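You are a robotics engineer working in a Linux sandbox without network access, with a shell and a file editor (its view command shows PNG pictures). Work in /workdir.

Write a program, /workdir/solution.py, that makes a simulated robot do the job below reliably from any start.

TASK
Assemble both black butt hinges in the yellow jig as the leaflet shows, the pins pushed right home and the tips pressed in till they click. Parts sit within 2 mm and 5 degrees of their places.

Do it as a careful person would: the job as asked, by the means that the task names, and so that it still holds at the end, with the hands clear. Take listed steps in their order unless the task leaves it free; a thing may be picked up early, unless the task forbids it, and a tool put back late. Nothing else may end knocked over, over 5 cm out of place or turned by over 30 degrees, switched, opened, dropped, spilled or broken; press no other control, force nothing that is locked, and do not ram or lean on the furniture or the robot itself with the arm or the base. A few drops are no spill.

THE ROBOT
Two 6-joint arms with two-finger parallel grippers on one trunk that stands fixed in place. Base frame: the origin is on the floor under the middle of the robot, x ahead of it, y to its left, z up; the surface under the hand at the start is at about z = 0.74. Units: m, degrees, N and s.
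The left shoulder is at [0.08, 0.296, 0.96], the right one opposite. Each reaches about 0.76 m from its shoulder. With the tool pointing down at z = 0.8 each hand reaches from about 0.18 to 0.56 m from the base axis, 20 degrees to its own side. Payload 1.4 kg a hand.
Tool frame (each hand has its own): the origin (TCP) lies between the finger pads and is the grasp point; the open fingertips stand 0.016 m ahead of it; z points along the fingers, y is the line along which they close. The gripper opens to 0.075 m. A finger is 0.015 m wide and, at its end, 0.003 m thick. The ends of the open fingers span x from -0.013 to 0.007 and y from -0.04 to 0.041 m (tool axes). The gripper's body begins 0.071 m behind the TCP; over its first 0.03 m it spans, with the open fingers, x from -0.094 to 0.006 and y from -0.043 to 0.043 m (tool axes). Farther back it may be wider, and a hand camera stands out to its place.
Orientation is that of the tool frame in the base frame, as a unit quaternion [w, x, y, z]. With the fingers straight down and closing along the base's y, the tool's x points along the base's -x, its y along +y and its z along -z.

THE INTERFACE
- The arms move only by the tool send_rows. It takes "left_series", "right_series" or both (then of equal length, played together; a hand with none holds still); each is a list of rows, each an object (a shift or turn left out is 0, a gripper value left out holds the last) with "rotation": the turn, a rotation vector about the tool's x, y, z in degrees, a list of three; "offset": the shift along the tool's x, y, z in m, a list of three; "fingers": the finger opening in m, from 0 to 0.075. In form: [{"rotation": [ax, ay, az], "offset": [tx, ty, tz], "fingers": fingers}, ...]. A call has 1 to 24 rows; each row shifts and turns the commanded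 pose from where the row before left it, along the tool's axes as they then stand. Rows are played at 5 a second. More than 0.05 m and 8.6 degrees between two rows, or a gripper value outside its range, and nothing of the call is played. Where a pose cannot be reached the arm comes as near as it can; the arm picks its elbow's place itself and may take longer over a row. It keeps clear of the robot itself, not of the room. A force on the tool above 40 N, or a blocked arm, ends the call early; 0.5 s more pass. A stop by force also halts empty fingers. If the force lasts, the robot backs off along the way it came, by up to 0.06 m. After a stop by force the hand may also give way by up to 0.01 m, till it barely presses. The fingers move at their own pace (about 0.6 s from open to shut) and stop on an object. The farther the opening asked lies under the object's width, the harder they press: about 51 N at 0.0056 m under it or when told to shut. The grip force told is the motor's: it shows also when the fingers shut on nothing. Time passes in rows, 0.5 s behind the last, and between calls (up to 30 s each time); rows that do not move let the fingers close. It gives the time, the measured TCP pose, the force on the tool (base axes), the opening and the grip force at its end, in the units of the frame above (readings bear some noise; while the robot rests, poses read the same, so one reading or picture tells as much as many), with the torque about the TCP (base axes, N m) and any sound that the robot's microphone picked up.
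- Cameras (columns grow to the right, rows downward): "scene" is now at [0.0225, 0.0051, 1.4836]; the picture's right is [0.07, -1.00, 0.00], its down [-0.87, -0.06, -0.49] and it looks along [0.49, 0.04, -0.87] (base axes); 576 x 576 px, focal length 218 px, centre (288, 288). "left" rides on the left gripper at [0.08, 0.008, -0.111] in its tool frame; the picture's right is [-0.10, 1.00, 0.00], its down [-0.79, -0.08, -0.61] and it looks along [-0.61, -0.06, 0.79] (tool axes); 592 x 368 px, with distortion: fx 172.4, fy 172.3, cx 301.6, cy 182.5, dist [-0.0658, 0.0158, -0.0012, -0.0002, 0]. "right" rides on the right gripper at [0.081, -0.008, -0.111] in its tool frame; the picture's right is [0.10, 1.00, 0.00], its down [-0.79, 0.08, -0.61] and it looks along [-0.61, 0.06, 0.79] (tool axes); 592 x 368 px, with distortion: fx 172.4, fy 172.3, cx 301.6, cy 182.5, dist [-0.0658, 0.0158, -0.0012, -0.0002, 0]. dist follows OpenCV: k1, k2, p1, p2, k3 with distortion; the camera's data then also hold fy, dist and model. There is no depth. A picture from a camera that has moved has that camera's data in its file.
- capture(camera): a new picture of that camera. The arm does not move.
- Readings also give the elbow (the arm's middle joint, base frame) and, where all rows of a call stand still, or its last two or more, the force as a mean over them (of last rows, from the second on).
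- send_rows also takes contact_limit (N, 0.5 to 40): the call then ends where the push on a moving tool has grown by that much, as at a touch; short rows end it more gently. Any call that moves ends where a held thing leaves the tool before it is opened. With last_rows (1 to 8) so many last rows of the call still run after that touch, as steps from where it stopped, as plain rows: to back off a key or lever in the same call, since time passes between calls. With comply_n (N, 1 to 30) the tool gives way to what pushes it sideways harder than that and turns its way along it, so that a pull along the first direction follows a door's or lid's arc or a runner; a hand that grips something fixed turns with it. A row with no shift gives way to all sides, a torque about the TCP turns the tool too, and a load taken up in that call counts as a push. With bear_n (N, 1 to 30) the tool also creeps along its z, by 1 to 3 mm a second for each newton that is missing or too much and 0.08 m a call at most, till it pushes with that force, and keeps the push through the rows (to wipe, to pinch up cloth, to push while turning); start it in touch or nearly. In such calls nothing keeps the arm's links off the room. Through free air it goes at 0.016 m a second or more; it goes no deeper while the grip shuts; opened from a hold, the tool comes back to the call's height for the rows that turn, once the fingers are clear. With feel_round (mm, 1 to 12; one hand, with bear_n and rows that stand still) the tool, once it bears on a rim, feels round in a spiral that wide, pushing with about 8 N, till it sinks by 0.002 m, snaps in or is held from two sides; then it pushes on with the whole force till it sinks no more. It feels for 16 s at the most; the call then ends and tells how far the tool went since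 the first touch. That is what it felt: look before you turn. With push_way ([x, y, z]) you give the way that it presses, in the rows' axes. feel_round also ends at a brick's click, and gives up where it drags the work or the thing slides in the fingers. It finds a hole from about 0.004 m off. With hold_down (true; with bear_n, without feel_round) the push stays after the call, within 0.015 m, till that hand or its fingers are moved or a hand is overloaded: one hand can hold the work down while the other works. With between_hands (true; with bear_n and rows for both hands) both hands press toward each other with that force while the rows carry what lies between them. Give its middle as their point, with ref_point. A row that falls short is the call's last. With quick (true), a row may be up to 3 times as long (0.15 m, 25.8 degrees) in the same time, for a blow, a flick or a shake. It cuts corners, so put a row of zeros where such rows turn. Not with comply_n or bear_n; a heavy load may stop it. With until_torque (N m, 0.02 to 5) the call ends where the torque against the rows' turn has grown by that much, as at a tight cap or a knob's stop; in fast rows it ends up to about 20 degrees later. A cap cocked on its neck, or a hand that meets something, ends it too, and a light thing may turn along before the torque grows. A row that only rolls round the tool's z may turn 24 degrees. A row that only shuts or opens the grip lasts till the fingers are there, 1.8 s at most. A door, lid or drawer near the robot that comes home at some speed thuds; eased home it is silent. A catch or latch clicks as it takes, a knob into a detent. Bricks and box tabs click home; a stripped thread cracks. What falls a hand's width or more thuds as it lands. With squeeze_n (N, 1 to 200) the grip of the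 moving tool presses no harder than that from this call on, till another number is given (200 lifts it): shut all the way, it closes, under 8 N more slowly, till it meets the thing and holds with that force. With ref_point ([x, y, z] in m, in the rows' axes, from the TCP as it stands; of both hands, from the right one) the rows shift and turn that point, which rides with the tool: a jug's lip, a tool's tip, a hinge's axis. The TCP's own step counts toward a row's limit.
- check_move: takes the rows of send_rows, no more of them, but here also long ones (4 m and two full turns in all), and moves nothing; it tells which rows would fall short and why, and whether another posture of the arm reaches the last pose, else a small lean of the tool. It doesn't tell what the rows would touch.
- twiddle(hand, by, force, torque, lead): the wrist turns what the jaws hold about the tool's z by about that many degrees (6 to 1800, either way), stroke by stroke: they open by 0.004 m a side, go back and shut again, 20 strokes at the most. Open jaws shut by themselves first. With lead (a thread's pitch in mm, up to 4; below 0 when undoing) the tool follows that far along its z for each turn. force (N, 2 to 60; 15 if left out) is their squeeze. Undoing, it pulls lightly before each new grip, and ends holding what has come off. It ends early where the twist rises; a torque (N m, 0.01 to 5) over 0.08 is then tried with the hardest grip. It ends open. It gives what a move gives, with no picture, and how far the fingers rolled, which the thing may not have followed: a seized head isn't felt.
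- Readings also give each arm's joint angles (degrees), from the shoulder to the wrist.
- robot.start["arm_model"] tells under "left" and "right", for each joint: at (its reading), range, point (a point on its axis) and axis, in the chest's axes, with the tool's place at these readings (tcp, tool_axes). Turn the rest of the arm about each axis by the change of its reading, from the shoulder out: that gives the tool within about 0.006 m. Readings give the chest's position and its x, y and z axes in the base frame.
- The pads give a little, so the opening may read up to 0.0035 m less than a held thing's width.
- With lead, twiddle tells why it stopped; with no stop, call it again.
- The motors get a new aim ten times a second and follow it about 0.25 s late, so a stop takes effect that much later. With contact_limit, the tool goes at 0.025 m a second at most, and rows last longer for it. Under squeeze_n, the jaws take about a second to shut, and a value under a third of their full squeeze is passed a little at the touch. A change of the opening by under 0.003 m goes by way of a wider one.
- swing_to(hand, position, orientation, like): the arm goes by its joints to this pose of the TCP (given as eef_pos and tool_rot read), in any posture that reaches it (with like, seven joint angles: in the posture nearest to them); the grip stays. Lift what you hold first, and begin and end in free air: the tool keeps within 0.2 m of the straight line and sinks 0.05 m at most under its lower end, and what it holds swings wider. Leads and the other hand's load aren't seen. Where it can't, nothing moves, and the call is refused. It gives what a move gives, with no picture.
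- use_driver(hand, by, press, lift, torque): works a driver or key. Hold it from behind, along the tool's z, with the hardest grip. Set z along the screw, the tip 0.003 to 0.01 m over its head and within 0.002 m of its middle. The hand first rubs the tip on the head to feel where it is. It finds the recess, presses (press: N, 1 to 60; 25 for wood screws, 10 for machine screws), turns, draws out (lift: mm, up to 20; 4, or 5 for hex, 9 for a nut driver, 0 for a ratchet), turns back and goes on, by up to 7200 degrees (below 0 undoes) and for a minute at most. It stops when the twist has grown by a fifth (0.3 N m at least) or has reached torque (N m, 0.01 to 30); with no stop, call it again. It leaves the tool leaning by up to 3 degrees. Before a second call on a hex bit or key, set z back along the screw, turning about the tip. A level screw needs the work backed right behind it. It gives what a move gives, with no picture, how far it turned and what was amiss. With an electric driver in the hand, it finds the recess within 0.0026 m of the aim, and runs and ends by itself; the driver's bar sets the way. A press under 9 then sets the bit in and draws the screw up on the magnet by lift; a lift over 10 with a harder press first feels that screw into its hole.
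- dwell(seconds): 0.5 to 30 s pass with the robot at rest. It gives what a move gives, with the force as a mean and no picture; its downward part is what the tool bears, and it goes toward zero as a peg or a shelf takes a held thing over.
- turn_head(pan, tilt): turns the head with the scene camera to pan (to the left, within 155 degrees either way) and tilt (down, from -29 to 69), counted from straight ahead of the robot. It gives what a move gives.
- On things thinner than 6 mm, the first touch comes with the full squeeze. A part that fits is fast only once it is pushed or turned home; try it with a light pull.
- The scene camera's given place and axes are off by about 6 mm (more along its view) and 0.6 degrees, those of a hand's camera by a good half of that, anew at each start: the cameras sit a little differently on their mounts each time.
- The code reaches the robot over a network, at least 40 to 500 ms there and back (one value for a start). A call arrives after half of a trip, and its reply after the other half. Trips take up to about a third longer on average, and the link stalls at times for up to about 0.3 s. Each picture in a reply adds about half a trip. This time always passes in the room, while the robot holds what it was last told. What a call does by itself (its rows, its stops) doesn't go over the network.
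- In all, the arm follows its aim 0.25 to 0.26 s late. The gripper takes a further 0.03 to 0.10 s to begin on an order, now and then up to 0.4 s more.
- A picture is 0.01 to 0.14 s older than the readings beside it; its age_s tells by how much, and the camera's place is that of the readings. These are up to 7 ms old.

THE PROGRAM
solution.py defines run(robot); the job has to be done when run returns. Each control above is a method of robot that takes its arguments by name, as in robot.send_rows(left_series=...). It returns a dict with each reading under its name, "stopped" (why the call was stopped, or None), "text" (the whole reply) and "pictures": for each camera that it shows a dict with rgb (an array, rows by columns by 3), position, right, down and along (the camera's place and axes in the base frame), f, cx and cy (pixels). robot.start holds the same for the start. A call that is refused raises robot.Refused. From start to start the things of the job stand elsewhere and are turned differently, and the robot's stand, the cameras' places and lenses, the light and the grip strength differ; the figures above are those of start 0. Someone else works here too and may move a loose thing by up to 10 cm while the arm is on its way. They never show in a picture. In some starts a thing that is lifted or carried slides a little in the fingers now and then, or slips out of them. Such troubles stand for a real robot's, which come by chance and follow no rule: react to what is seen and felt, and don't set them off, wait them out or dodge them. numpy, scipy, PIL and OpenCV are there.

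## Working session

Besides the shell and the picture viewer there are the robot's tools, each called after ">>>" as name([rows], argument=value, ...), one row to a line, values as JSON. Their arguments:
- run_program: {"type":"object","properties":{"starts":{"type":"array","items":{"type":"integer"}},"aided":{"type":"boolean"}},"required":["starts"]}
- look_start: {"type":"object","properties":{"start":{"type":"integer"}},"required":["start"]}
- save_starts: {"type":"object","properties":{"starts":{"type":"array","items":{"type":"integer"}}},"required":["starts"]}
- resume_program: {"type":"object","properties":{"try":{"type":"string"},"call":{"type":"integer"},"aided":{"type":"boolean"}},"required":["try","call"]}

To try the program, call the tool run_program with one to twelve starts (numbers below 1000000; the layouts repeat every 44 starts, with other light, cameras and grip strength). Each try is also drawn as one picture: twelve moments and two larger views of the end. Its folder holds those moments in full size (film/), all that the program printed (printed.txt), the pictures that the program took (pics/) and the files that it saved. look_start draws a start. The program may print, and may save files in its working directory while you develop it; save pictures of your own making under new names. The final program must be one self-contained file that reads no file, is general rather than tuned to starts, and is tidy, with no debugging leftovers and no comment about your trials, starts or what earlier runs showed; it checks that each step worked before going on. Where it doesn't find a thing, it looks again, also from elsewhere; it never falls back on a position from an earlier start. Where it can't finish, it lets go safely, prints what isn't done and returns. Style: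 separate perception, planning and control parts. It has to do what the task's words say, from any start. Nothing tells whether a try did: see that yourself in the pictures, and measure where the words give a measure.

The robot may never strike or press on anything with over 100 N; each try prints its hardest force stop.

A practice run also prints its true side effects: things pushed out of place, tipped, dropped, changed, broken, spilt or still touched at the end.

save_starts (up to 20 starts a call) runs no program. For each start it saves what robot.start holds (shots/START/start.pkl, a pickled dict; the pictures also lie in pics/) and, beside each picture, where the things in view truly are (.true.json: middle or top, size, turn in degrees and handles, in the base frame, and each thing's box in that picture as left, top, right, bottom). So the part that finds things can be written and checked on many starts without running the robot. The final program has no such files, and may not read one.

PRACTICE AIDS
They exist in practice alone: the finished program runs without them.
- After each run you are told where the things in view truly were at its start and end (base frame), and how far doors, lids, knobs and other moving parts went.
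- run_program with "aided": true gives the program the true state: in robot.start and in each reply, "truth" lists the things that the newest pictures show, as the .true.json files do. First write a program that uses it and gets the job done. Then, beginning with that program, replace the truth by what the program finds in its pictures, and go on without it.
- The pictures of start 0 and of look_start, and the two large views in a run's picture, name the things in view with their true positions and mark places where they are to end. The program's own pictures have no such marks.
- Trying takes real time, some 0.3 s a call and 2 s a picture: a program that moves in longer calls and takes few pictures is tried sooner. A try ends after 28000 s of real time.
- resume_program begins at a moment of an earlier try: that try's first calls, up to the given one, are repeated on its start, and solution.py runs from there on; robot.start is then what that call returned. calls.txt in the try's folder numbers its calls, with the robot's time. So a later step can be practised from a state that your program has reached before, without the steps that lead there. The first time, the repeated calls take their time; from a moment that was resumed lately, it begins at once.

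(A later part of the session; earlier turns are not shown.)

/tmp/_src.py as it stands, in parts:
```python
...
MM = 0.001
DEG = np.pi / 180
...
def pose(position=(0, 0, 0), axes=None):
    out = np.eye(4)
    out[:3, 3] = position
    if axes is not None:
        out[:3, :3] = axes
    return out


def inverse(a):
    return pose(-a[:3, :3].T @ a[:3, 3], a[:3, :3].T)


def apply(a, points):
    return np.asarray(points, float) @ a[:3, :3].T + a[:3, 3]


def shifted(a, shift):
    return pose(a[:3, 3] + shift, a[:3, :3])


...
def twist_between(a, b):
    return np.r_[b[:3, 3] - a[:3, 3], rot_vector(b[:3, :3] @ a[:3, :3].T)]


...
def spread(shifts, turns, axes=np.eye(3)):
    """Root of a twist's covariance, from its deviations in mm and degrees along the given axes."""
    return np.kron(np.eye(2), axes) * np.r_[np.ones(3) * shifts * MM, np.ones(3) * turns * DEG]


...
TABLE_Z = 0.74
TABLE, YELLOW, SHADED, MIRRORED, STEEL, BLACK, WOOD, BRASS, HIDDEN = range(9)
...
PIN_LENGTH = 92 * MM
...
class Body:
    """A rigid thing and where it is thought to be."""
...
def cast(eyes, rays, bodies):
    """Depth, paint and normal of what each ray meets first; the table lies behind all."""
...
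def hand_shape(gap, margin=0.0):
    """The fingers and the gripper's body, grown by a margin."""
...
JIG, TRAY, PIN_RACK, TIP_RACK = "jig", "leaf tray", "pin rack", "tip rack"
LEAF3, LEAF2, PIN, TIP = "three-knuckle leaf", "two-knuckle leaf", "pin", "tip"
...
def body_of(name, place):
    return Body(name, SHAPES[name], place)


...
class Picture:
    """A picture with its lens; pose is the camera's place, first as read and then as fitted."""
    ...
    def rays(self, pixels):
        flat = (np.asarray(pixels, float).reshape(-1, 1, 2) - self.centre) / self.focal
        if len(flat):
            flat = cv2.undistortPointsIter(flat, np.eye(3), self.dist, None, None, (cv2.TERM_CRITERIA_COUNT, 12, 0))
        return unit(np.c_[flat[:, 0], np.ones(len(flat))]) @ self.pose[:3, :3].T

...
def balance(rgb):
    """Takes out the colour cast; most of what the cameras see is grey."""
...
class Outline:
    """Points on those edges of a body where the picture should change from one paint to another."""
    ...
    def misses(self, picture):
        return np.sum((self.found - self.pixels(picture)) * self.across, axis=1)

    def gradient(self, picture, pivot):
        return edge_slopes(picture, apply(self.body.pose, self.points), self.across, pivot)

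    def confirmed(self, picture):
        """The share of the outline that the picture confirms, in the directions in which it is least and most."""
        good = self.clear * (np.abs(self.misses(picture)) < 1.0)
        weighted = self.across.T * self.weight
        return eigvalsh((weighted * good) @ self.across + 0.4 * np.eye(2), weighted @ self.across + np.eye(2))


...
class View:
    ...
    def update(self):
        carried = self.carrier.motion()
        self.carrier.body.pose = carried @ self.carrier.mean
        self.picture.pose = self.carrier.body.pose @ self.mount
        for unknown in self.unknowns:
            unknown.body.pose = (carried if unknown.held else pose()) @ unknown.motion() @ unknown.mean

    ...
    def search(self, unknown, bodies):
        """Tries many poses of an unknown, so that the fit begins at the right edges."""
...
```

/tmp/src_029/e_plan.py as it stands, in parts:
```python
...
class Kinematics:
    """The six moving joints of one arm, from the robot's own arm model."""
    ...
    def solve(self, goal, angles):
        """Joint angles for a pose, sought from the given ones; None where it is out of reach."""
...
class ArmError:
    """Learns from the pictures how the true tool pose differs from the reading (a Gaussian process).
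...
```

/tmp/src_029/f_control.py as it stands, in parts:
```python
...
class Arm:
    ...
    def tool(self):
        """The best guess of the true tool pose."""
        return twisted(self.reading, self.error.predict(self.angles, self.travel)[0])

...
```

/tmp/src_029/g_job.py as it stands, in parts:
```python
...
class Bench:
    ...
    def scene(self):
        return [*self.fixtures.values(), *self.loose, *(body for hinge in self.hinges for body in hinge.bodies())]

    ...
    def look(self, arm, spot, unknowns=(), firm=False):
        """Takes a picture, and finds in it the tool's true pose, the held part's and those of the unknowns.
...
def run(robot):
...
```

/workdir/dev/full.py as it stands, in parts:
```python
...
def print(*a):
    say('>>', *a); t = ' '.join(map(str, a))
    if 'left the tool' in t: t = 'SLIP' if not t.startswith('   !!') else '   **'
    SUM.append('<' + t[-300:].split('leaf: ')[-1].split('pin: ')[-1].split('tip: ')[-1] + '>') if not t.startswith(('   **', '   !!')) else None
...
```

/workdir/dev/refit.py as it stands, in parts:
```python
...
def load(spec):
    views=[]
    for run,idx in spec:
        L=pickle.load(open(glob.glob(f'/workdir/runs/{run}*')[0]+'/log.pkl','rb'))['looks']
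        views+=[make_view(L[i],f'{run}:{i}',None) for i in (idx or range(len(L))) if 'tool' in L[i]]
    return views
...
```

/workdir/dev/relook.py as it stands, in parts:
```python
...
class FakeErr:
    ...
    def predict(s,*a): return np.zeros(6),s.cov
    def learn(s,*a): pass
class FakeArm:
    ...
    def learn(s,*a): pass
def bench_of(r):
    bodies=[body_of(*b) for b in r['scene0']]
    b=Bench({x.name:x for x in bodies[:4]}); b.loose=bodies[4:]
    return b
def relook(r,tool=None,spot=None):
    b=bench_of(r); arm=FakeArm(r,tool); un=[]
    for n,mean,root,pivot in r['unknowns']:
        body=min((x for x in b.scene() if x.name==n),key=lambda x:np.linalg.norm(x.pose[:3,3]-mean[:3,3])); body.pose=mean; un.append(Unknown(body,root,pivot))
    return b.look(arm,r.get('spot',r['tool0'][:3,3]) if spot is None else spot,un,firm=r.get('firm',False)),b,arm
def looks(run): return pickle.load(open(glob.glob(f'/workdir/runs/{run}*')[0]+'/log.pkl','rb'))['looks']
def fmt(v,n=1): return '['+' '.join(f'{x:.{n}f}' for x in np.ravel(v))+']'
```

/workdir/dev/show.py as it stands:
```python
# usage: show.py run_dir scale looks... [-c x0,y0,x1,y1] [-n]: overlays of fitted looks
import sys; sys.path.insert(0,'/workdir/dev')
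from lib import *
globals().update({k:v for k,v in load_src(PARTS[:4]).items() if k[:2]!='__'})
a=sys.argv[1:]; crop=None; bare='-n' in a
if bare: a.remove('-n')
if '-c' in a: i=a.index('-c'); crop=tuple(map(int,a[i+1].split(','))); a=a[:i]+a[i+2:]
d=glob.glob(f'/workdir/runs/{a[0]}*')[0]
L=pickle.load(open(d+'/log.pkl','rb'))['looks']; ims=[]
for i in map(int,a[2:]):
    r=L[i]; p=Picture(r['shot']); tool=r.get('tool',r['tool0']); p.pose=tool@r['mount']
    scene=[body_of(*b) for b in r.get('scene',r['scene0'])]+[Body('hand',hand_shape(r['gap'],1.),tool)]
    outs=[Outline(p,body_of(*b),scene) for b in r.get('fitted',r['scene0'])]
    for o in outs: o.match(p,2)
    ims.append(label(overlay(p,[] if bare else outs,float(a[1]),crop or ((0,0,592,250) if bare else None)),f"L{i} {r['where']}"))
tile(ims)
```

View /tmp/a.png

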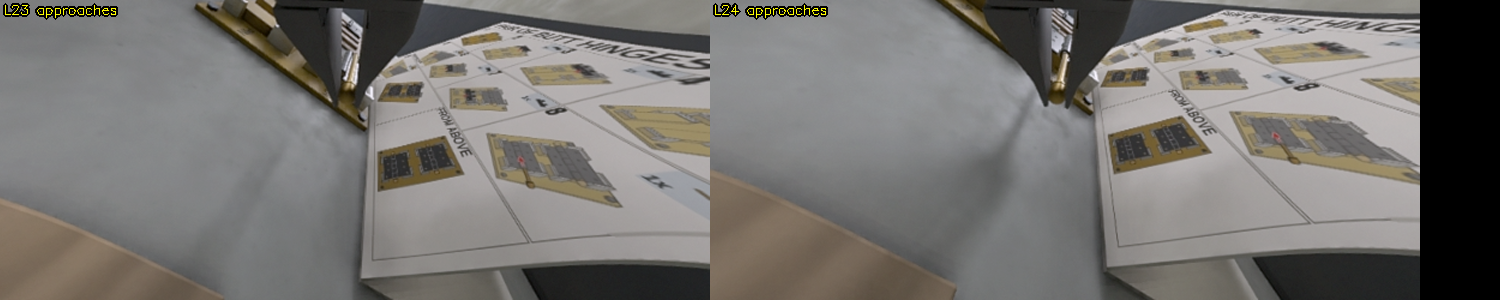

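```bash
cd /workdir && cat > dev/x12.py <<'EOF'
# true cast (from pixels on the table near the fixtures) against the one that balance() finds
import sys; sys.path.insert(0,'/workdir/dev')
from relook import *
from multiprocessing import Pool
def one(run):
    L=looks(run); res={'left':[],'right':[]}
    for i,r in enumerate(L):
        if 'tool' not in r: continue
        p=Picture(r['shot']); p.pose=r['tool']@r['mount']; b=bench_of(r)
        rows,cols=np.mgrid[2:368:6,2:592:6]; px=np.c_[cols.ravel(),rows.ravel()]; rays=p.rays(px)
        d,paint,_=cast(p.pose[:3,3],rays,list(b.fixtures.values())+[b.leaflet,Body('hand',hand_shape(r['gap'],3.),r['tool'])])
        g=p.pose[:3,3]+rays*np.minimum(d,5)[:,None]; jig=b.fixtures[JIG].pose[:3,3]
        ok=(paint==TABLE)&(np.abs(g[:,0]-jig[0])<0.14)&(np.abs(g[:,1]-jig[1])<0.4)&(g[:,0]>0.25)
        if ok.sum()<30: continue
        raw=np.asarray(r['shot']['rgb'],np.float32)[px[ok,1],px[ok,0]]
        t=np.median(raw/np.maximum(raw.mean(1,keepdims=True),1),axis=0)
        res[r['arm']].append((*t,np.median(p.look[px[ok,1],px[ok,0],1]),i))
    s=run[4:]
    for a,v in res.items():
        v=np.array(v)
        if len(v): s+=f' {a[0]} R{fmt(np.percentile(v[:,0],[0,50,100]),2)} B{fmt(np.percentile(v[:,2],[0,50,100]),2)} resid{fmt([v[:,3].min(),v[:,3].max()],2)}'
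    return s
runs=sorted(os.path.basename(d) for a in sys.argv[1:] for d in glob.glob(f'/workdir/runs/{a}*'))
with Pool(2) as P:
    for s in P.imap(one,runs): print(s)
EOF
python3 dev/x12.py 029 028 027
```

```text
start200 l R[0.99 1.00 1.01] B[0.94 0.96 0.97] resid[-0.02 0.04] r R[1.01 1.02 1.02] B[0.94 0.95 0.95] resid[-0.01 0.01]
start201 l R[0.99 1.00 1.00] B[0.96 0.97 0.99] resid[-0.03 0.03] r R[1.02 1.02 1.03] B[0.93 0.94 0.95] resid[-0.01 0.01]
start202 l R[1.03 1.04 1.05] B[0.92 0.93 0.94] resid[-0.01 0.05] r R[1.07 1.08 1.09] B[0.86 0.89 0.89] resid[-0.01 0.03]
start203 l R[0.97 0.98 0.98] B[0.98 0.98 1.00] resid[-0.01 0.03] r R[1.01 1.01 1.02] B[0.94 0.95 0.95] resid[-0.02 0.01]
start204 l R[1.04 1.04 1.05] B[0.89 0.90 0.92] resid[-0.01 0.04] r R[1.07 1.07 1.08] B[0.87 0.88 0.88] resid[-0.00 0.01]
start205 l R[1.01 1.02 1.03] B[0.94 0.95 0.96] resid[-0.03 0.03] r R[0.99 1.00 1.00] B[0.95 0.96 0.96] resid[-0.01 0.01]
start206 l R[0.94 0.94 0.94] B[1.00 1.01 1.01] resid[-0.04 0.01] r R[0.92 0.92 0.93] B[1.02 1.02 1.03] resid[-0.04 0.01]
start207 l R[1.00 1.01 1.01] B[0.92 0.93 0.94] resid[-0.01 0.03] r R[1.03 1.04 1.05] B[0.89 0.91 0.92] resid[-0.01 0.02]
start208 l R[1.03 1.04 1.05] B[0.91 0.91 0.93] resid[-0.02 0.02] r R[1.02 1.02 1.02] B[0.92 0.93 0.93] resid[-0.02 0.01]
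start209 l R[1.01 1.01 1.02] B[0.95 0.96 0.96] resid[-0.02 0.02] r R[1.01 1.02 1.03] B[0.93 0.95 0.96] resid[-0.02 0.01]
start210 l R[0.98 0.98 0.98] B[0.97 0.97 0.98] resid[-0.02 0.02] r R[0.98 0.98 0.99] B[0.97 0.98 0.98] resid[-0.03 0.01]
start211 l R[1.07 1.08 1.09] B[0.87 0.89 0.90] resid[-0.03 0.02] r R[1.04 1.04 1.05] B[0.92 0.93 0.93] resid[-0.01 0.01]
start312 l R[1.03 1.04 1.04] B[0.89 0.89 0.91] resid[-0.01 0.04] r R[1.02 1.02 1.03] B[0.92 0.93 0.94] resid[-0.02 0.01]
start313 l R[1.01 1.01 1.02] B[0.95 0.96 0.96] resid[-0.02 0.02] r R[1.00 1.00 1.02] B[0.94 0.96 0.97] resid[-0.01 0.02]
start314 l R[1.02 1.03 1.03] B[0.94 0.95 0.96] resid[-0.02 0.03] r R[1.00 1.00 1.01] B[0.94 0.96 0.96] resid[-0.02 0.01]
start315 l R[0.98 0.99 1.00] B[0.97 0.98 0.99] resid[-0.05 0.03] r R[0.97 0.98 0.98] B[0.98 0.98 0.99] resid[-0.02 -0.00]
start316 l R[1.01 1.03 1.04] B[0.92 0.93 0.97] resid[-0.02 0.07] r R[1.04 1.05 1.05] B[0.91 0.92 0.93] resid[-0.01 0.02]
start317 l R[0.95 0.95 0.96] B[1.00 1.00 1.02] resid[-0.02 0.03] r R[0.97 0.98 0.99] B[0.97 0.99 1.00] resid[-0.02 0.01]
start318 l R[1.00 1.02 1.03] B[0.94 0.95 0.99] resid[-0.02 0.05] r R[0.97 0.98 0.98] B[0.98 0.99 1.00] resid[-0.01 0.01]
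start319 l R[0.97 0.97 0.98] B[0.98 0.99 1.00] resid[-0.03 0.02] r R[0.97 0.97 0.97] B[0.99 1.00 1.00] resid[-0.03 0.01]
start320 l R[0.98 0.98 0.99] B[0.98 0.98 0.99] resid[-0.02 0.01] r R[1.00 1.00 1.01] B[0.96 0.97 0.97] resid[-0.02 0.01]
start321 l R[1.02 1.03 1.03] B[0.94 0.94 0.96] resid[-0.03 0.04] r R[1.00 1.00 1.01] B[0.95 0.97 0.97] resid[-0.01 0.01]
start322 l R[0.97 0.98 0.98] B[0.98 0.99 1.00] resid[-0.02 0.01] r R[1.00 1.00 1.01] B[0.96 0.97 0.98] resid[-0.03 0.00]
start323 l R[0.98 0.98 0.99] B[0.97 0.98 0.99] resid[-0.02 0.03] r R[1.02 1.02 1.02] B[0.94 0.95 0.95] resid[-0.02 0.01]
start315 l R[0.98 0.99 1.00] B[0.97 0.98 1.00] resid[-0.05 0.03] r R[0.97 0.98 1.00] B[0.95 0.98 0.99] resid[-0.03 0.01]
start323 l R[0.98 0.99 0.99] B[0.97 0.98 0.99] resid[-0.02 0.03] r R[1.02 1.02 1.02] B[0.94 0.95 0.95] resid[-0.02 0.01]
start39 l R[0.96 0.98 0.99] B[0.96 0.97 1.00] resid[-0.05 0.04] r R[1.00 1.00 1.00] B[0.96 0.96 0.97] resid[-0.01 0.01]
start400 l R[0.93 0.93 0.94] B[1.02 1.02 1.03] resid[-0.02 0.01] r R[0.99 1.00 1.00] B[0.96 0.97 0.98] resid[-0.02 0.01]
start401 l R[1.02 1.03 1.03] B[0.93 0.93 0.94] resid[-0.01 0.03] r R[1.06 1.07 1.08] B[0.88 0.90 0.91] resid[-0.01 0.03]
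start402 l R[1.07 1.07 1.08] B[0.88 0.88 0.89] resid[-0.01 0.04] r R[1.03 1.03 1.03] B[0.92 0.93 0.93] resid[-0.01 0.01]
start403 l R[1.02 1.03 1.03] B[0.93 0.93 0.95] resid[-0.02 0.04] r R[1.00 1.00 1.01] B[0.96 0.97 0.97] resid[-0.02 -0.00]
start404 l R[1.04 1.04 1.05] B[0.92 0.92 0.93] resid[-0.01 0.03] r R[1.01 1.02 1.02] B[0.94 0.95 0.96] resid[-0.01 0.01]
start405 l R[0.97 0.98 0.99] B[0.96 0.97 1.00] resid[-0.02 0.06] r R[0.98 0.99 0.99] B[0.94 0.96 0.96] resid[-0.01 0.02]
start406 l R[0.99 1.00 1.01] B[0.94 0.95 0.97] resid[-0.02 0.03] r R[0.72 0.73 0.73] B[1.19 1.20 1.20] resid[-0.46 -0.24]
start407 l R[0.96 0.96 0.97] B[0.99 0.99 1.01] resid[-0.02 0.02] r R[0.99 0.99 1.00] B[0.96 0.97 0.97] resid[-0.02 0.01]
start408 l R[0.98 0.99 0.99] B[0.97 0.98 0.99] resid[-0.03 0.02] r R[1.02 1.02 1.03] B[0.93 0.94 0.95] resid[-0.02 0.01]
```

```bash
cd /workdir && python3 dev/show.py 029_start403 3 23 24 -c 160,0,400,130 && cp /tmp/a.png /tmp/b1.png && python3 dev/show.py 029_start403 3 23 24 -n -c 160,0,400,130 && cp /tmp/a.png /tmp/b2.png && grep -n "approaches r" runs/029_start315/notes.txt | head -3 | cut -c1-250;  grep -n "approaches r" runs/029_start401/notes.txt | head -3| cut -c1-250; python3 dev/show.py 029_start315 3 23 24 -c 160,0,400,130 && python3 -c "
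import cv2,numpy as np
cv2.imwrite('/tmp/a.png',np.vstack([cv2.imread(f) for f in ('/tmp/b2.png','/tmp/b1.png','/tmp/a.png')]))"
```

```text
41:L23 c111 approaches r surprise[1.2 -4.1 -2.1 -1.2 0.9 0.1] sup 0.37/212 0.34/21 slid[2.0 -0.0 -3.1 -0.1 0.0 0.2] injig[2.7 -158.4 29.1 -1.5 -22.9 0.9] TRUE[54 -121 62] err[3.3 0.6 -3.5] tilt90 z[0.793, 0.811] 1.0s
42:L24 c113 approaches r surprise[-0.5 -1.2 0.6 -0.2 0.1 0.2] sup 0.33/119 0.51/16 slid[0.0 0.0 0.0 0.0 -0.0 0.0] injig[-0.1 -151.7 1.0 -0.5 -23.8 0.2] TRUE[54 -114 31] err[0.8 0.3 0.2] tilt90 z[0.762, 0.78] 1.0s
44:L25 c116 approaches r surprise[0.5 -1.7 0.0 -0.3 0.0 -0.1] sup 0.38/124 0.51/17 slid[0.0 -0.0 0.0 0.0 -0.0 0.0] injig[0.6 -146.7 -0.5 -0.2 -23.9 -0.3] TRUE[55 -109 29] err[0.8 0.3 1.0] tilt90 z[0.761, 0.778] 0.7s
53:L29 c141 approaches r surprise[-0.3 -3.0 -1.1 -1.2 1.0 0.1] sup 0.43/201 0.63/22 slid[0.0 0.0 0.0 -0.1 0.0 0.2] injig[-3.1 -155.8 32.9 -1.1 -22.8 0.3] TRUE[51 -119 63] err[0.8 1.2 -0.3] tilt90 z[0.794, 0.812] 1.1s
54:L30 c143 approaches r surprise[-0.8 0.1 -0.7 -0.2 0.3 0.0] sup 0.31/141 0.62/23 slid[0.0 -0.0 0.0 -0.0 0.0 -0.0] injig[0.1 -150.7 -0.1 -0.6 -23.9 0.2] TRUE[56 -115 31] err[-0.9 2.3 -1.0] tilt90 z[0.762, 0.779] 0.9s
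56:L31 c146 approaches r surprise[0.1 -0.1 0.0 -0.3 0.0 0.0] sup 0.34/149 0.61/23 slid[0.0 0.0 0.0 -0.0 -0.0 0.0] injig[-0.3 -146.0 -0.8 -0.5 -24.0 0.0] TRUE[55 -109 30] err[-0.3 1.0 -0.6] tilt91 z[0.761, 0.779] 0.9s
```

View /tmp/a.png

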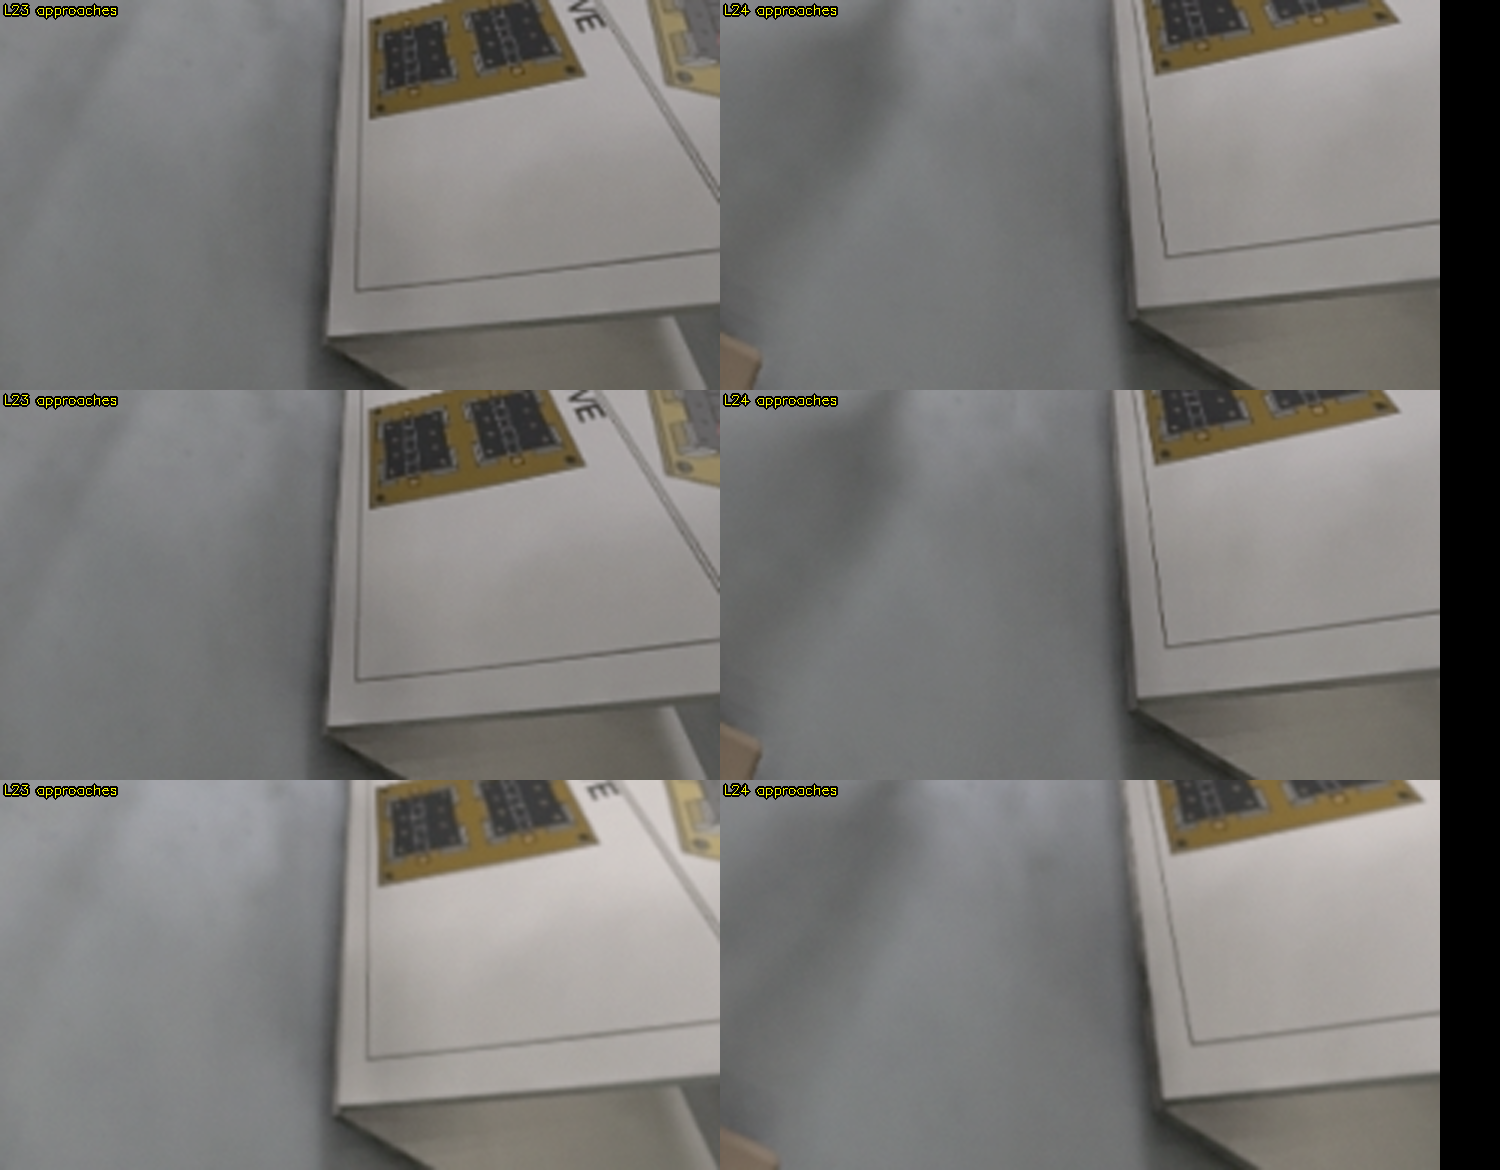

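>>> save_starts(starts=[2000,2001,2002,2003,2004,2005,2006,2007,2008,2009,2010,2011,2012,2013,2014,2015,2016,2017,2018,2019])

```text
shots/2000: start.pkl, pics/000_scene.true.json, pics/000_right.true.json, pics/000_left.true.json
shots/2001: start.pkl, pics/000_scene.true.json, pics/000_right.true.json, pics/000_left.true.json
shots/2002: start.pkl, pics/000_scene.true.json, pics/000_right.true.json, pics/000_left.true.json
shots/2003: start.pkl, pics/000_scene.true.json, pics/000_right.true.json, pics/000_left.true.json
shots/2004: start.pkl, pics/000_scene.true.json, pics/000_right.true.json, pics/000_left.true.json
shots/2005: start.pkl, pics/000_scene.true.json, pics/000_right.true.json, pics/000_left.true.json
shots/2006: start.pkl, pics/000_scene.true.json, pics/000_right.true.json, pics/000_left.true.json
shots/2007: start.pkl, pics/000_scene.true.json, pics/000_right.true.json, pics/000_left.true.json
shots/2008: start.pkl, pics/000_scene.true.json, pics/000_right.true.json, pics/000_left.true.json
shots/2009: start.pkl, pics/000_scene.true.json, pics/000_right.true.json, pics/000_left.true.json
shots/2010: start.pkl, pics/000_scene.true.json, pics/000_right.true.json, pics/000_left.true.json
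shots/2011: start.pkl, pics/000_scene.true.json, pics/000_right.true.json, pics/000_left.true.json
shots/2012: start.pkl, pics/000_scene.true.json, pics/000_right.true.json, pics/000_left.true.json
shots/2013: start.pkl, pics/000_scene.true.json, pics/000_right.true.json, pics/000_left.true.json
shots/2014: start.pkl, pics/000_scene.true.json, pics/000_right.true.json, pics/000_left.true.json
shots/2015: start.pkl, pics/000_scene.true.json, pics/000_right.true.json, pics/000_left.true.json
shots/2016: start.pkl, pics/000_scene.true.json, pics/000_right.true.json, pics/000_left.true.json
shots/2017: start.pkl, pics/000_scene.true.json, pics/000_right.true.json, pics/000_left.true.json
shots/2018: start.pkl, pics/000_scene.true.json, pics/000_right.true.json, pics/000_left.true.json
shots/2019: start.pkl, pics/000_scene.true.json, pics/000_right.true.json, pics/000_left.true.json
```

```bash
cd /workdir && C=250,130,480,300; python3 dev/show.py 029_start403 2.1 23 24 -n -c $C && cp /tmp/a.png /tmp/b2.png && python3 dev/show.py 029_start403 2.1 23 24 -c $C && cp /tmp/a.png /tmp/b1.png && python3 dev/show.py 029_start315 2.1 23 24 -c $C && python3 -c "
import cv2,numpy as np
ims=[cv2.imread(f)[:,:966] for f in ('/tmp/b2.png','/tmp/b1.png','/tmp/a.png')]
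cv2.imwrite('/tmp/a.png',np.vstack(ims))"
```

```text
(no output)
```

View /tmp/a.png

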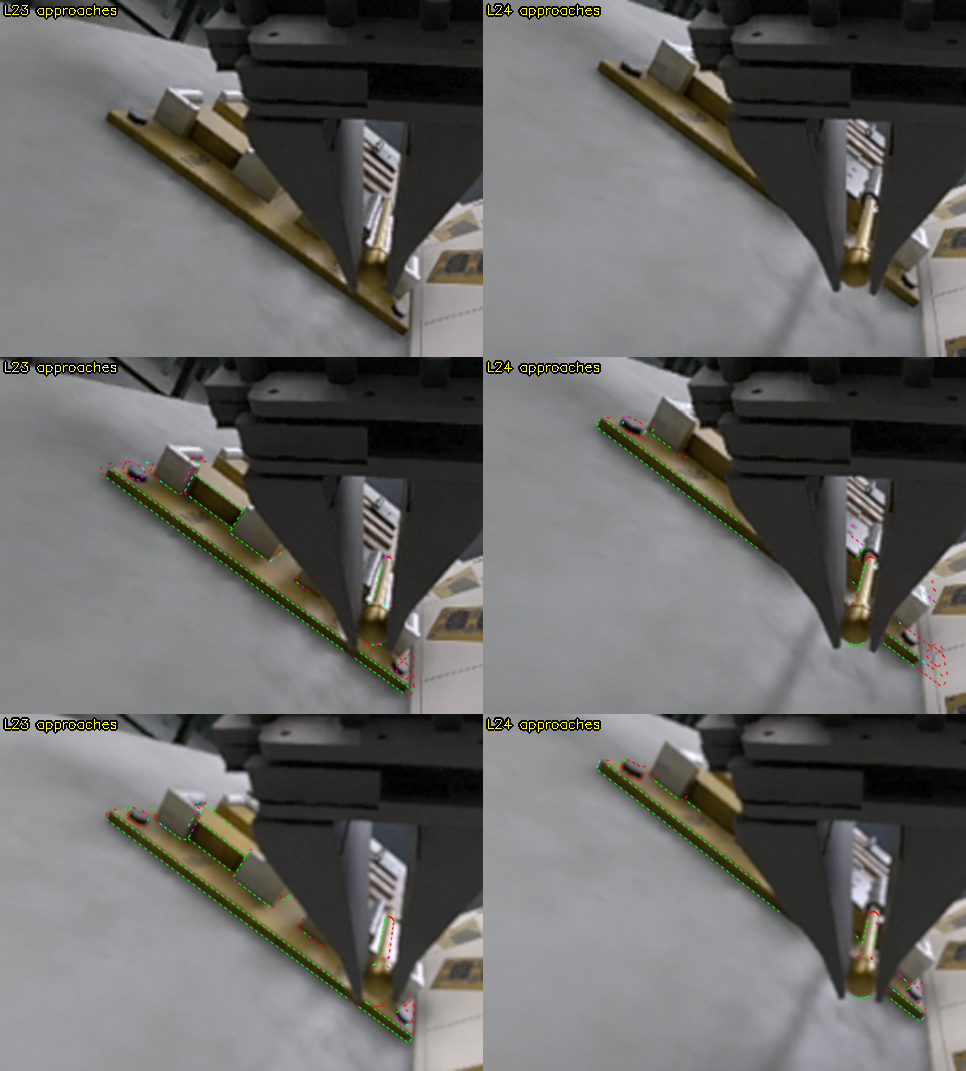

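```bash
cd /workdir && cat > dev/x13.py <<'EOF'
# errors of the pin's believed middle in the right arm's approach looks
import sys,re; sys.path.insert(0,'/workdir/dev')
from lib import *
for d in sorted(g for a in sys.argv[1:] for g in glob.glob(f'/workdir/runs/{a}*')):
    out=[];plan=''
    for n in open(d+'/notes.txt'):
        if n.startswith('   plan') : plan=n.split('(')[1].split(')')[0]; new=True
        if 'approaches r' in n:
            if new: out.append('\n   '+plan); new=False
            sup=re.search(r'sup (\S+)',n).group(1); e=re.search(r'err\[(.*?)\]',n)
            out.append(sup+'['+' '.join(f'{float(x):.0f}' for x in e.group(1).split())+']' if e else sup)
    print(d[-8:],' '.join(out[:14]))
EOF
python3 dev/x13.py 029 028 | cut -c1-150
```

```text
start312 
   s30 l0>8 0.42/275[-0 -4 -1] 0.36/223[-0 1 0] 0.34/215[-0 1 1] 
   s30 l0>0 0.47/240[1 1 -0] 0.45/211[-0 0 1] 0.37/226[0 1 1]
start313 
   s30 l8>28 0.62/246[0 0 -0] 0.50/151[-0 1 1] 0.49/156[0 -0 2] 
   s30 l16>-0 0.62/230[-1 1 -0] 0.56/207[-1 2 1] 0.57/215[-1 2 0] 0.56/220[-1 1 1]
start314 
   s30 l-4>12 0.35/253[1 -2 0] 0.38/199[0 -1 2] 0.34/201[2 -2 3] 0.35/215[1 -2 1] 0.36/213[0 -1 1] 
   s30 l4>-0 0.42/244[1 2 -1] 0.29/203[2 1 0] 0.41/217[1 0 1] 0.42/222[1 0 1]
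start315 
   s25 l12>36 0.39/178[-0 1 -1] 0.39/113[-0 -2 2] 0.33/115[-2 -1 1] 0.27/120[-1 -3 3] 0.36/123[-1 -4 3] 0.50/237[0 -3 -0] 0.31/115[-0 -1 1] 0.28/123[3
start316 
   s30 l-4>16 0.56/260[0 -4 -3] 0.47/196[0 -0 2] 0.51/198[1 -2 2] 0.55/201[1 -1 2] 
   s30 l8>-0 0.60/243[-1 -4 -4] 0.58/217[-0 -1 1] 0.59/206[0 -1 1] 0.56/211[0 -1 1]
start317 
   s35 l8>36 0.40/220[1 2 1] 0.29/111[-1 3 -1] 0.39/118[-0 -0 1] 
   s30 l16>8 0.46/238[-0 0 0] 0.53/204[-1 -0 1] 0.50/215[0 -0 1]
start318 
   s10 l-8>12 0.71/177[0 -1 0] 0.64/170[0 -0 -0] 0.66/172[0 0 -0] 
   s10 l4>-0 0.62/181[0 1 -1] 0.63/178[-1 2 -1] 0.54/183[1 2 -1] 0.60/187[-0 2 -1]
start319 
   s20 l-12>4 0.63/197[0 0 1] 0.64/182[0 1 1] 0.62/196[0 0 1] 0.59/201[0 0 1] 0.56/200[0 1 1] 0.66/205[0 -0 1] 0.60/186[-0 1 1] 0.56/199[0 1 1] 0.60/2
   s20 l-4>0 0.65/197[-1 1 2] 0.67/187[-1 0 1] 0.67/186[-1 -0 0]
start320 
   s10 l-16>-0 0.64/161[1 0 -0] 0.55/156[-0 1 0] 0.58/162[0 0 0] 0.52/164[0 0 0] 
   s10 l-16>-0 0.67/172[-1 1 1] 0.76/161[-0 2 -1] 0.71/165[-1 3 -0]
start321 
   s20 l4>24 0.50/208[-0 -0 1] 0.42/161[0 0 0] 0.45/162[1 1 0] 0.54/162[2 1 0] 
   s20 l16>-0 0.55/216[-0 1 1] 0.60/199[-0 1 0] 0.57/205[0 0 0]
start322 
   s10 l-16>4 0.58/180[1 0 -1] 0.62/167[0 1 -0] 0.66/171[0 1 -0] 0.60/170[1 2 -1] 
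   s10 l-8>-0 0.73/178[0 -0 0] 0.77/159[0 2 -2] 0.75/163[-0 3 -2] 0.73/166[-0 3 -2]
start323 
   s20 l-16>-0 0.54/221[1 -1 -1] 0.51/192[-0 0 -2] 0.53/201[-0 1 -0] 0.53/196[0 3 -2] 0.48/203[-0 7 -5] 0.51/205[-1 8 -6] 0.62/171[0 8 -6] 0.52/178[-0
   s25 l0>-0 0.48/270[0 1 -0] 0.52/217[-0 2 0]
start315 
   s30 l12>36 0.37/212[3 1 -4] 0.33/119[1 0 0] 0.38/124[1 0 1] 
   s25 l20>8 0.52/214[0 3 -1] 0.57/198[1 2 -0] 0.56/207[1 2 -0]
start323 
   s20 l-16>0 0.55/227[1 -0 0] 0.47/199[1 -0 -0] 0.45/207[-0 -1 0] 0.50/218[1 -1 1] 
   s30 l0>0 0.57/233[-0 2 -0] 0.57/210[0 2 -0] 0.56/220[0 2 -0]
_start39 
   s0 l-16>-0 0.75/128[1 -1 1] 0.58/129[0 -1 1] 0.61/139[1 -0 2] 0.61/142[1 -1 2] 
   s5 l-16>-0 0.69/180[0 -1 1] 0.76/162[0 -0 1] 0.76/167[1 -0 0]
start400 
   s30 l0>8 0.42/252[2 -0 -1] 0.43/194[1 0 -2] 0.41/208[1 0 -0] 0.36/214[1 0 -1] 
   s30 l0>0 0.51/239[-0 0 -0] 0.54/199[0 -1 -0] 0.54/208[-0 -1 0] 0.56/208[0 -1 -0]
start401 
   s25 l4>28 0.43/201[1 1 -0] 0.31/141[-1 2 -1] 0.34/149[-0 1 -1] 0.35/159[-0 2 -0] 
   s30 l16>0 0.60/233[1 1 -0] 0.54/214[1 1 1] 0.53/216[1 0 1] 0.59/218[1 1 1]
start402 
   s30 l-4>12 0.55/259[1 2 -3] 0.51/197[2 1 -2] 0.51/201[2 1 -1] 
   s30 l4>0 0.62/242[-1 0 0] 0.70/205[-1 -0 1] 0.67/206[-1 0 0] 0.66/217[-1 0 1]
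start403 
   s30 l12>36 0.27/205[-2 3 -3] 0.37/135[-10 18 -8] 0.31/115[-8 10 -5] 0.33/117[-15 13 -1] 0.33/120[-15 12 0] 
   s30 l12>32 0.39/212[-1 6 -5] 0.15/133[-7 16 -9] 
   s30 l12>32 0.33/222[-2 6 -7] 
   s30 l12>32 0.29/226[-2 9 -8] 0.13/129[-7 19 -10]
start404 
   s30 l-4>16 0.51/268[1 1 -0] 0.44/187[1 -0 1] 0.49/190[1 -0 1] 0.48/194[0 1 2] 0.49/192[0 0 1] 
   s30 l8>0 0.72/240[-1 0 -1] 0.60/206[-1 -0 -0] 0.66/214[-1 0 1]
start405 
   s40 l8>36 0.46/230[0 0 1] 0.46/134[0 -1 1] 0.39/133[0 -1 2] 0.32/156[1 -1 2] 
   s30 l16>8 0.53/234[-2 3 2] 0.55/207[-2 1 0] 0.54/208[-2 2 1] 0.51/218[-2 1 1]
start406 
   s5 l-8>16 0.86/192[1 4 -5] 0.67/160[1 4 -4] 0.67/177[2 4 -5] 0.70/179[1 4 -5]
start407 
   s20 l-12>4 0.46/226[0 -2 -0] 0.39/186[1 -1 1] 0.40/196[1 -1 1] 
   s20 l-8>-0 0.54/212[2 -0 1] 0.60/195[0 -1 0] 0.56/199[1 -1 0] 0.61/205[0 -1 1]
start408 
   s10 l-16>-0 0.63/172[0 -0 -1] 0.62/177[0 1 -0] 0.66/180[0 0 -0] 0.72/196[0 0 -0] 
   s15 l-16>-0 0.68/200[-1 -0 -0] 0.71/184[-0 0 -0] 0.75/192[-0 0 -1]
```

```bash
cd /workdir && cat > dev/x14.py <<'EOF'
import sys; sys.path.insert(0,'/workdir/dev')
from relook import *
def err(r,tool,hold=None):
    jig=dict(r['scene0'])[JIG]; tj=np.r_[np.round((jig[:2,3]-(0.45,0.03))/0.05)*0.05+(0.45,0.03),TABLE_Z]
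    mine=apply(inverse(jig)@tool@(r['held'][1] if hold is None else hold),np.array((0,38,0))*MM)+tj
    t=min([t for t in r['truth'] if 'pin' in t['name']],key=lambda t:np.linalg.norm(t['centre']-mine))
    return (mine-t['centre'])*1000
if __name__=='__main__':
    L=looks(sys.argv[1])
    for i in map(int,sys.argv[2:]):
        r=L[i]; print(i,'prior sd',fmt(np.sqrt(np.diag(r['cov']))*U),'prior err',fmt(err(r,r['tool0'])),'post sd',fmt(np.sqrt(np.diag(r['post']))*U),'post err',fmt(err(r,r['tool'])))
        e=err(r,r['tool']); true=shifted(r['tool'],-e*MM)
        for sd,start in ((None,r['tool0']),(None,true),((1,0.5),true),((2,1),true)):
            rr=dict(r); 
            if sd: rr['cov']=spread(*sd)**2
            try:
                v,b,arm=relook(rr,start); a=list(v.outlines)[0]; o=v.outlines[a]
                print('   ',sd,fmt(err(r,v.carrier.body.pose)),'turn',fmt(twist_between(r['tool'],v.carrier.body.pose)[3:]/DEG),'sup',fmt(o.confirmed(v.picture),2),'good',(o.weight*o.clear*(np.abs(o.misses(v.picture))<1)).sum().round(1),'of',o.weight.sum().round())
            except Trouble as t: print(t)
EOF
python3 dev/x14.py 029_start403 23 24 36; python3 dev/x14.py 028_start316 21; python3 dev/x14.py 029_start315 23
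```

```text
23 prior sd [4.4 4.6 4.0 0.9 0.9 1.0] prior err [0.2 5.3 1.9] post sd [1.6 1.4 1.2 0.4 0.3 0.5] post err [-1.8 3.3 -3.4]
    None [-1.8 3.3 -3.4] turn [0.0 0.0 0.0] sup [0.27 0.85] good 154.2 of 205.0
    None [-0.8 1.0 -1.5] turn [-0.6 0.2 0.5] sup [0.35 0.85] good 156.1 of 204.0
    (1, 0.5) [-0.8 0.4 -1.1] turn [-0.6 0.1 0.4] sup [0.36 0.87] good 158.3 of 203.0
    (2, 1) [-0.6 0.8 -1.2] turn [-0.7 0.2 0.5] sup [0.33 0.87] good 156.7 of 202.0
24 prior sd [1.9 2.7 2.0 0.5 0.4 0.6] prior err [-0.2 4.1 -2.8] post sd [2.1 2.7 1.6 0.7 0.5 1.2] post err [-10.3 18.0 -8.3]
    None [-10.3 18.0 -8.3] turn [0.0 0.0 0.0] sup [0.37 0.66] good 84.9 of 135.0
    None [4.4 13.9 -7.1] turn [1.1 -0.5 -1.3] sup [0.12 0.72] good 79.3 of 120.0
the jig is not where the right camera should see it
    (2, 1) [0.7 1.3 -1.3] turn [-0.4 -0.3 -0.7] sup [0.28 0.81] good 80.1 of 106.0
36 prior sd [1.9 2.8 2.0 0.5 0.4 0.5] prior err [-5.6 8.8 -4.8] post sd [1.6 1.5 1.3 0.4 0.3 0.5] post err [-0.5 5.9 -5.4]
    None [-0.5 5.9 -5.4] turn [0.0 0.0 0.0] sup [0.39 0.84] good 161.0 of 212.0
    None [0.2 4.5 -4.1] turn [-0.4 0.1 0.1] sup [0.38 0.85] good 160.4 of 210.0
    (1, 0.5) [-0.1 1.2 -1.6] turn [-0.8 -0.1 -0.1] sup [0.38 0.86] good 158.0 of 205.0
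    (2, 1) [0.2 4.4 -4.1] turn [-0.4 0.1 0.1] sup [0.38 0.85] good 160.5 of 210.0
23 prior sd [4.4 4.6 3.9 0.9 0.9 1.0] prior err [0.5 4.9 2.9] post sd [1.6 1.2 0.9 0.4 0.3 0.5] post err [1.5 0.7 -0.3]
    None [1.5 0.7 -0.3] turn [0.0 0.0 0.0] sup [0.37 0.88] good 167.2 of 212.0
    None [1.9 0.6 -0.1] turn [-0.2 0.1 0.2] sup [0.42 0.87] good 167.3 of 211.0
    (1, 0.5) [1.7 0.4 0.0] turn [-0.2 0.0 0.1] sup [0.42 0.88] good 166.1 of 208.0
    (2, 1) [1.7 0.6 -0.2] turn [-0.1 0.1 0.1] sup [0.42 0.88] good 169.7 of 213.0Traceback (most recent call last):
  File "/workdir/dev/x14.py", line 11, in <module>
    r=L[i]; print(i,'prior sd',fmt(np.sqrt(np.diag(r['cov']))*U),'prior err',fmt(err(r,r['tool0'])),'post sd',fmt(np.sqrt(np.diag(r['post']))*U),'post err',fmt(err(r,r['tool'])))
                                                                                 ~~~^^^^^^^^^^^^^^
  File "/workdir/dev/x14.py", line 5, in err
    mine=apply(inverse(jig)@tool@(r['held'][1] if hold is None else hold),np.array((0,38,0))*MM)+tj
                                  ~~~~~~~~~^^^
TypeError: 'NoneType' object is not subscriptable
```

```bash
cd /workdir && cat > dev/x15.py <<'EOF'
# how much a first look from elsewhere tells about the tool's pose at the start of the pin's approach
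import sys; sys.path.insert(0,'/workdir/dev')
from relook import *
run,i=sys.argv[1],int(sys.argv[2])
log=pickle.load(open(glob.glob(f'/workdir/runs/{run}*')[0]+'/log.pkl','rb')); L=log['looks']; r=L[i]
st=pickle.loads(list(log['states'].values())[0])['arms'][1]
kin=Kinematics.__new__(Kinematics); kin.__dict__.update(st['kin'])
b=bench_of(r); jig=b.fixtures[JIG]; p=Picture(r['shot'])
def cov_at(tool):
    p.pose=tool@r['mount']; scene=b.scene()+[Body('hand',hand_shape(r['gap'],1.),tool),body_of(PIN,tool@r['held'][1])]
    o=Outline(p,jig,scene); J=o.gradient(p,tool[:3,3]); w=o.weight*0.6/0.45
    return np.linalg.inv(J.T@(J*w[:,None])+np.linalg.inv(spread(20,5)**2)),o.weight.sum()
low=L[i+1]['tool0']; a_low=L[i+1]['angles']; point=apply(r['held'][1],PIN_LENGTH*Y)
def sd_point(C,tool):
    d=tool[:3,:3]@point; A=np.c_[np.eye(3),-np.cross(np.eye(3),d).T*-1]; A=np.c_[np.eye(3),np.cross(np.eye(3),d).T]
    return np.sqrt(np.diag(A@C@A.T))*1000
for offs in ([],[(0,0,33)],[(0,0,70)],[(0,0,110)],[(0,50,33)],[(0,50,70)],[(0,100,33)],[(0,100,70)],[(0,100,110)],[(0,100,70),(0,0,33)],[(0,60,70),(0,0,33)],[(0,60,33),(0,0,33)],[(0,0,100),(0,0,33)],[(-60,60,70),(0,0,33)]):
    e=ArmError(kin); trav=np.zeros(6); prev=a_low; s=''
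    for k,rr in enumerate(L[:i]):
        if rr['arm']=='right' and 'tool' in rr: e.learn(rr['angles'],rr['travel'],np.zeros(6),rr['post']); trav=rr['travel']+1
    for off in offs+[(0,0,0)]:
        tool=shifted(low,np.array(off)*MM); ang=kin.solve(shifted(L[i+1]['reading'],np.array(off)*MM),a_low)
        if ang is None: s+=' unreachable'; break
        trav=trav+np.abs(ang-prev); prev=ang
        C,n=cov_at(tool)
        if not any(off): s+=f' prior low{fmt(sd_point(e.predict(ang,trav)[1],tool))}'
        else: s+=f' n{n:.0f} own{fmt(sd_point(C,tool))}'
        e.learn(ang,trav,np.zeros(6),C)
    print(offs,s,'post',fmt(sd_point(e.predict(a_low,trav)[1],low)))
EOF
python3 dev/x15.py 029_start403 23
```

```text
[]  prior low[5.0 4.6 4.5] post [0.7 1.0 0.4]
[(0, 0, 33)]  n225 own[0.5 0.8 0.4] prior low[1.5 1.1 1.9] post [0.5 0.7 0.3]
[(0, 0, 70)]  n327 own[0.4 0.6 0.4] prior low[2.2 1.7 2.5] post [0.5 0.7 0.4]
[(0, 0, 110)]  n353 own[0.6 0.5 0.4] prior low[2.9 2.4 3.1] post [0.6 0.8 0.4]
[(0, 50, 33)]  n422 own[0.1 0.3 0.3] prior low[2.4 3.0 2.3] post [0.5 0.8 0.4]
[(0, 50, 70)]  n458 own[0.2 0.3 0.3] prior low[2.8 3.2 2.7] post [0.5 0.8 0.4]
[(0, 100, 33)]  n642 own[0.1 0.2 0.2] prior low[3.1 3.4 3.0] post [0.6 0.9 0.4]
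[(0, 100, 70)]  n673 own[0.1 0.2 0.2] prior low[3.3 3.6 3.2] post [0.6 0.9 0.4]
[(0, 100, 110)]  n624 own[0.2 0.2 0.3] prior low[3.7 3.8 3.6] post [0.6 0.9 0.4]
[(0, 100, 70), (0, 0, 33)]  n673 own[0.1 0.2 0.2] n225 own[0.5 0.8 0.4] prior low[1.5 1.1 1.9] post [0.5 0.7 0.3]
[(0, 60, 70), (0, 0, 33)]  n490 own[0.2 0.3 0.2] n225 own[0.5 0.8 0.4] prior low[1.4 1.0 1.9] post [0.5 0.7 0.3]
[(0, 60, 33), (0, 0, 33)]  n466 own[0.1 0.3 0.2] n225 own[0.5 0.8 0.4] prior low[1.4 1.0 1.8] post [0.4 0.6 0.3]
[(0, 0, 100), (0, 0, 33)]  n349 own[0.6 0.5 0.4] n225 own[0.5 0.8 0.4] prior low[1.4 1.0 1.9] post [0.5 0.7 0.3]
[(-60, 60, 70), (0, 0, 33)]  n449 own[0.2 0.2 0.2] n225 own[0.5 0.8 0.4] prior low[1.4 1.1 1.9] post [0.5 0.7 0.3]
```

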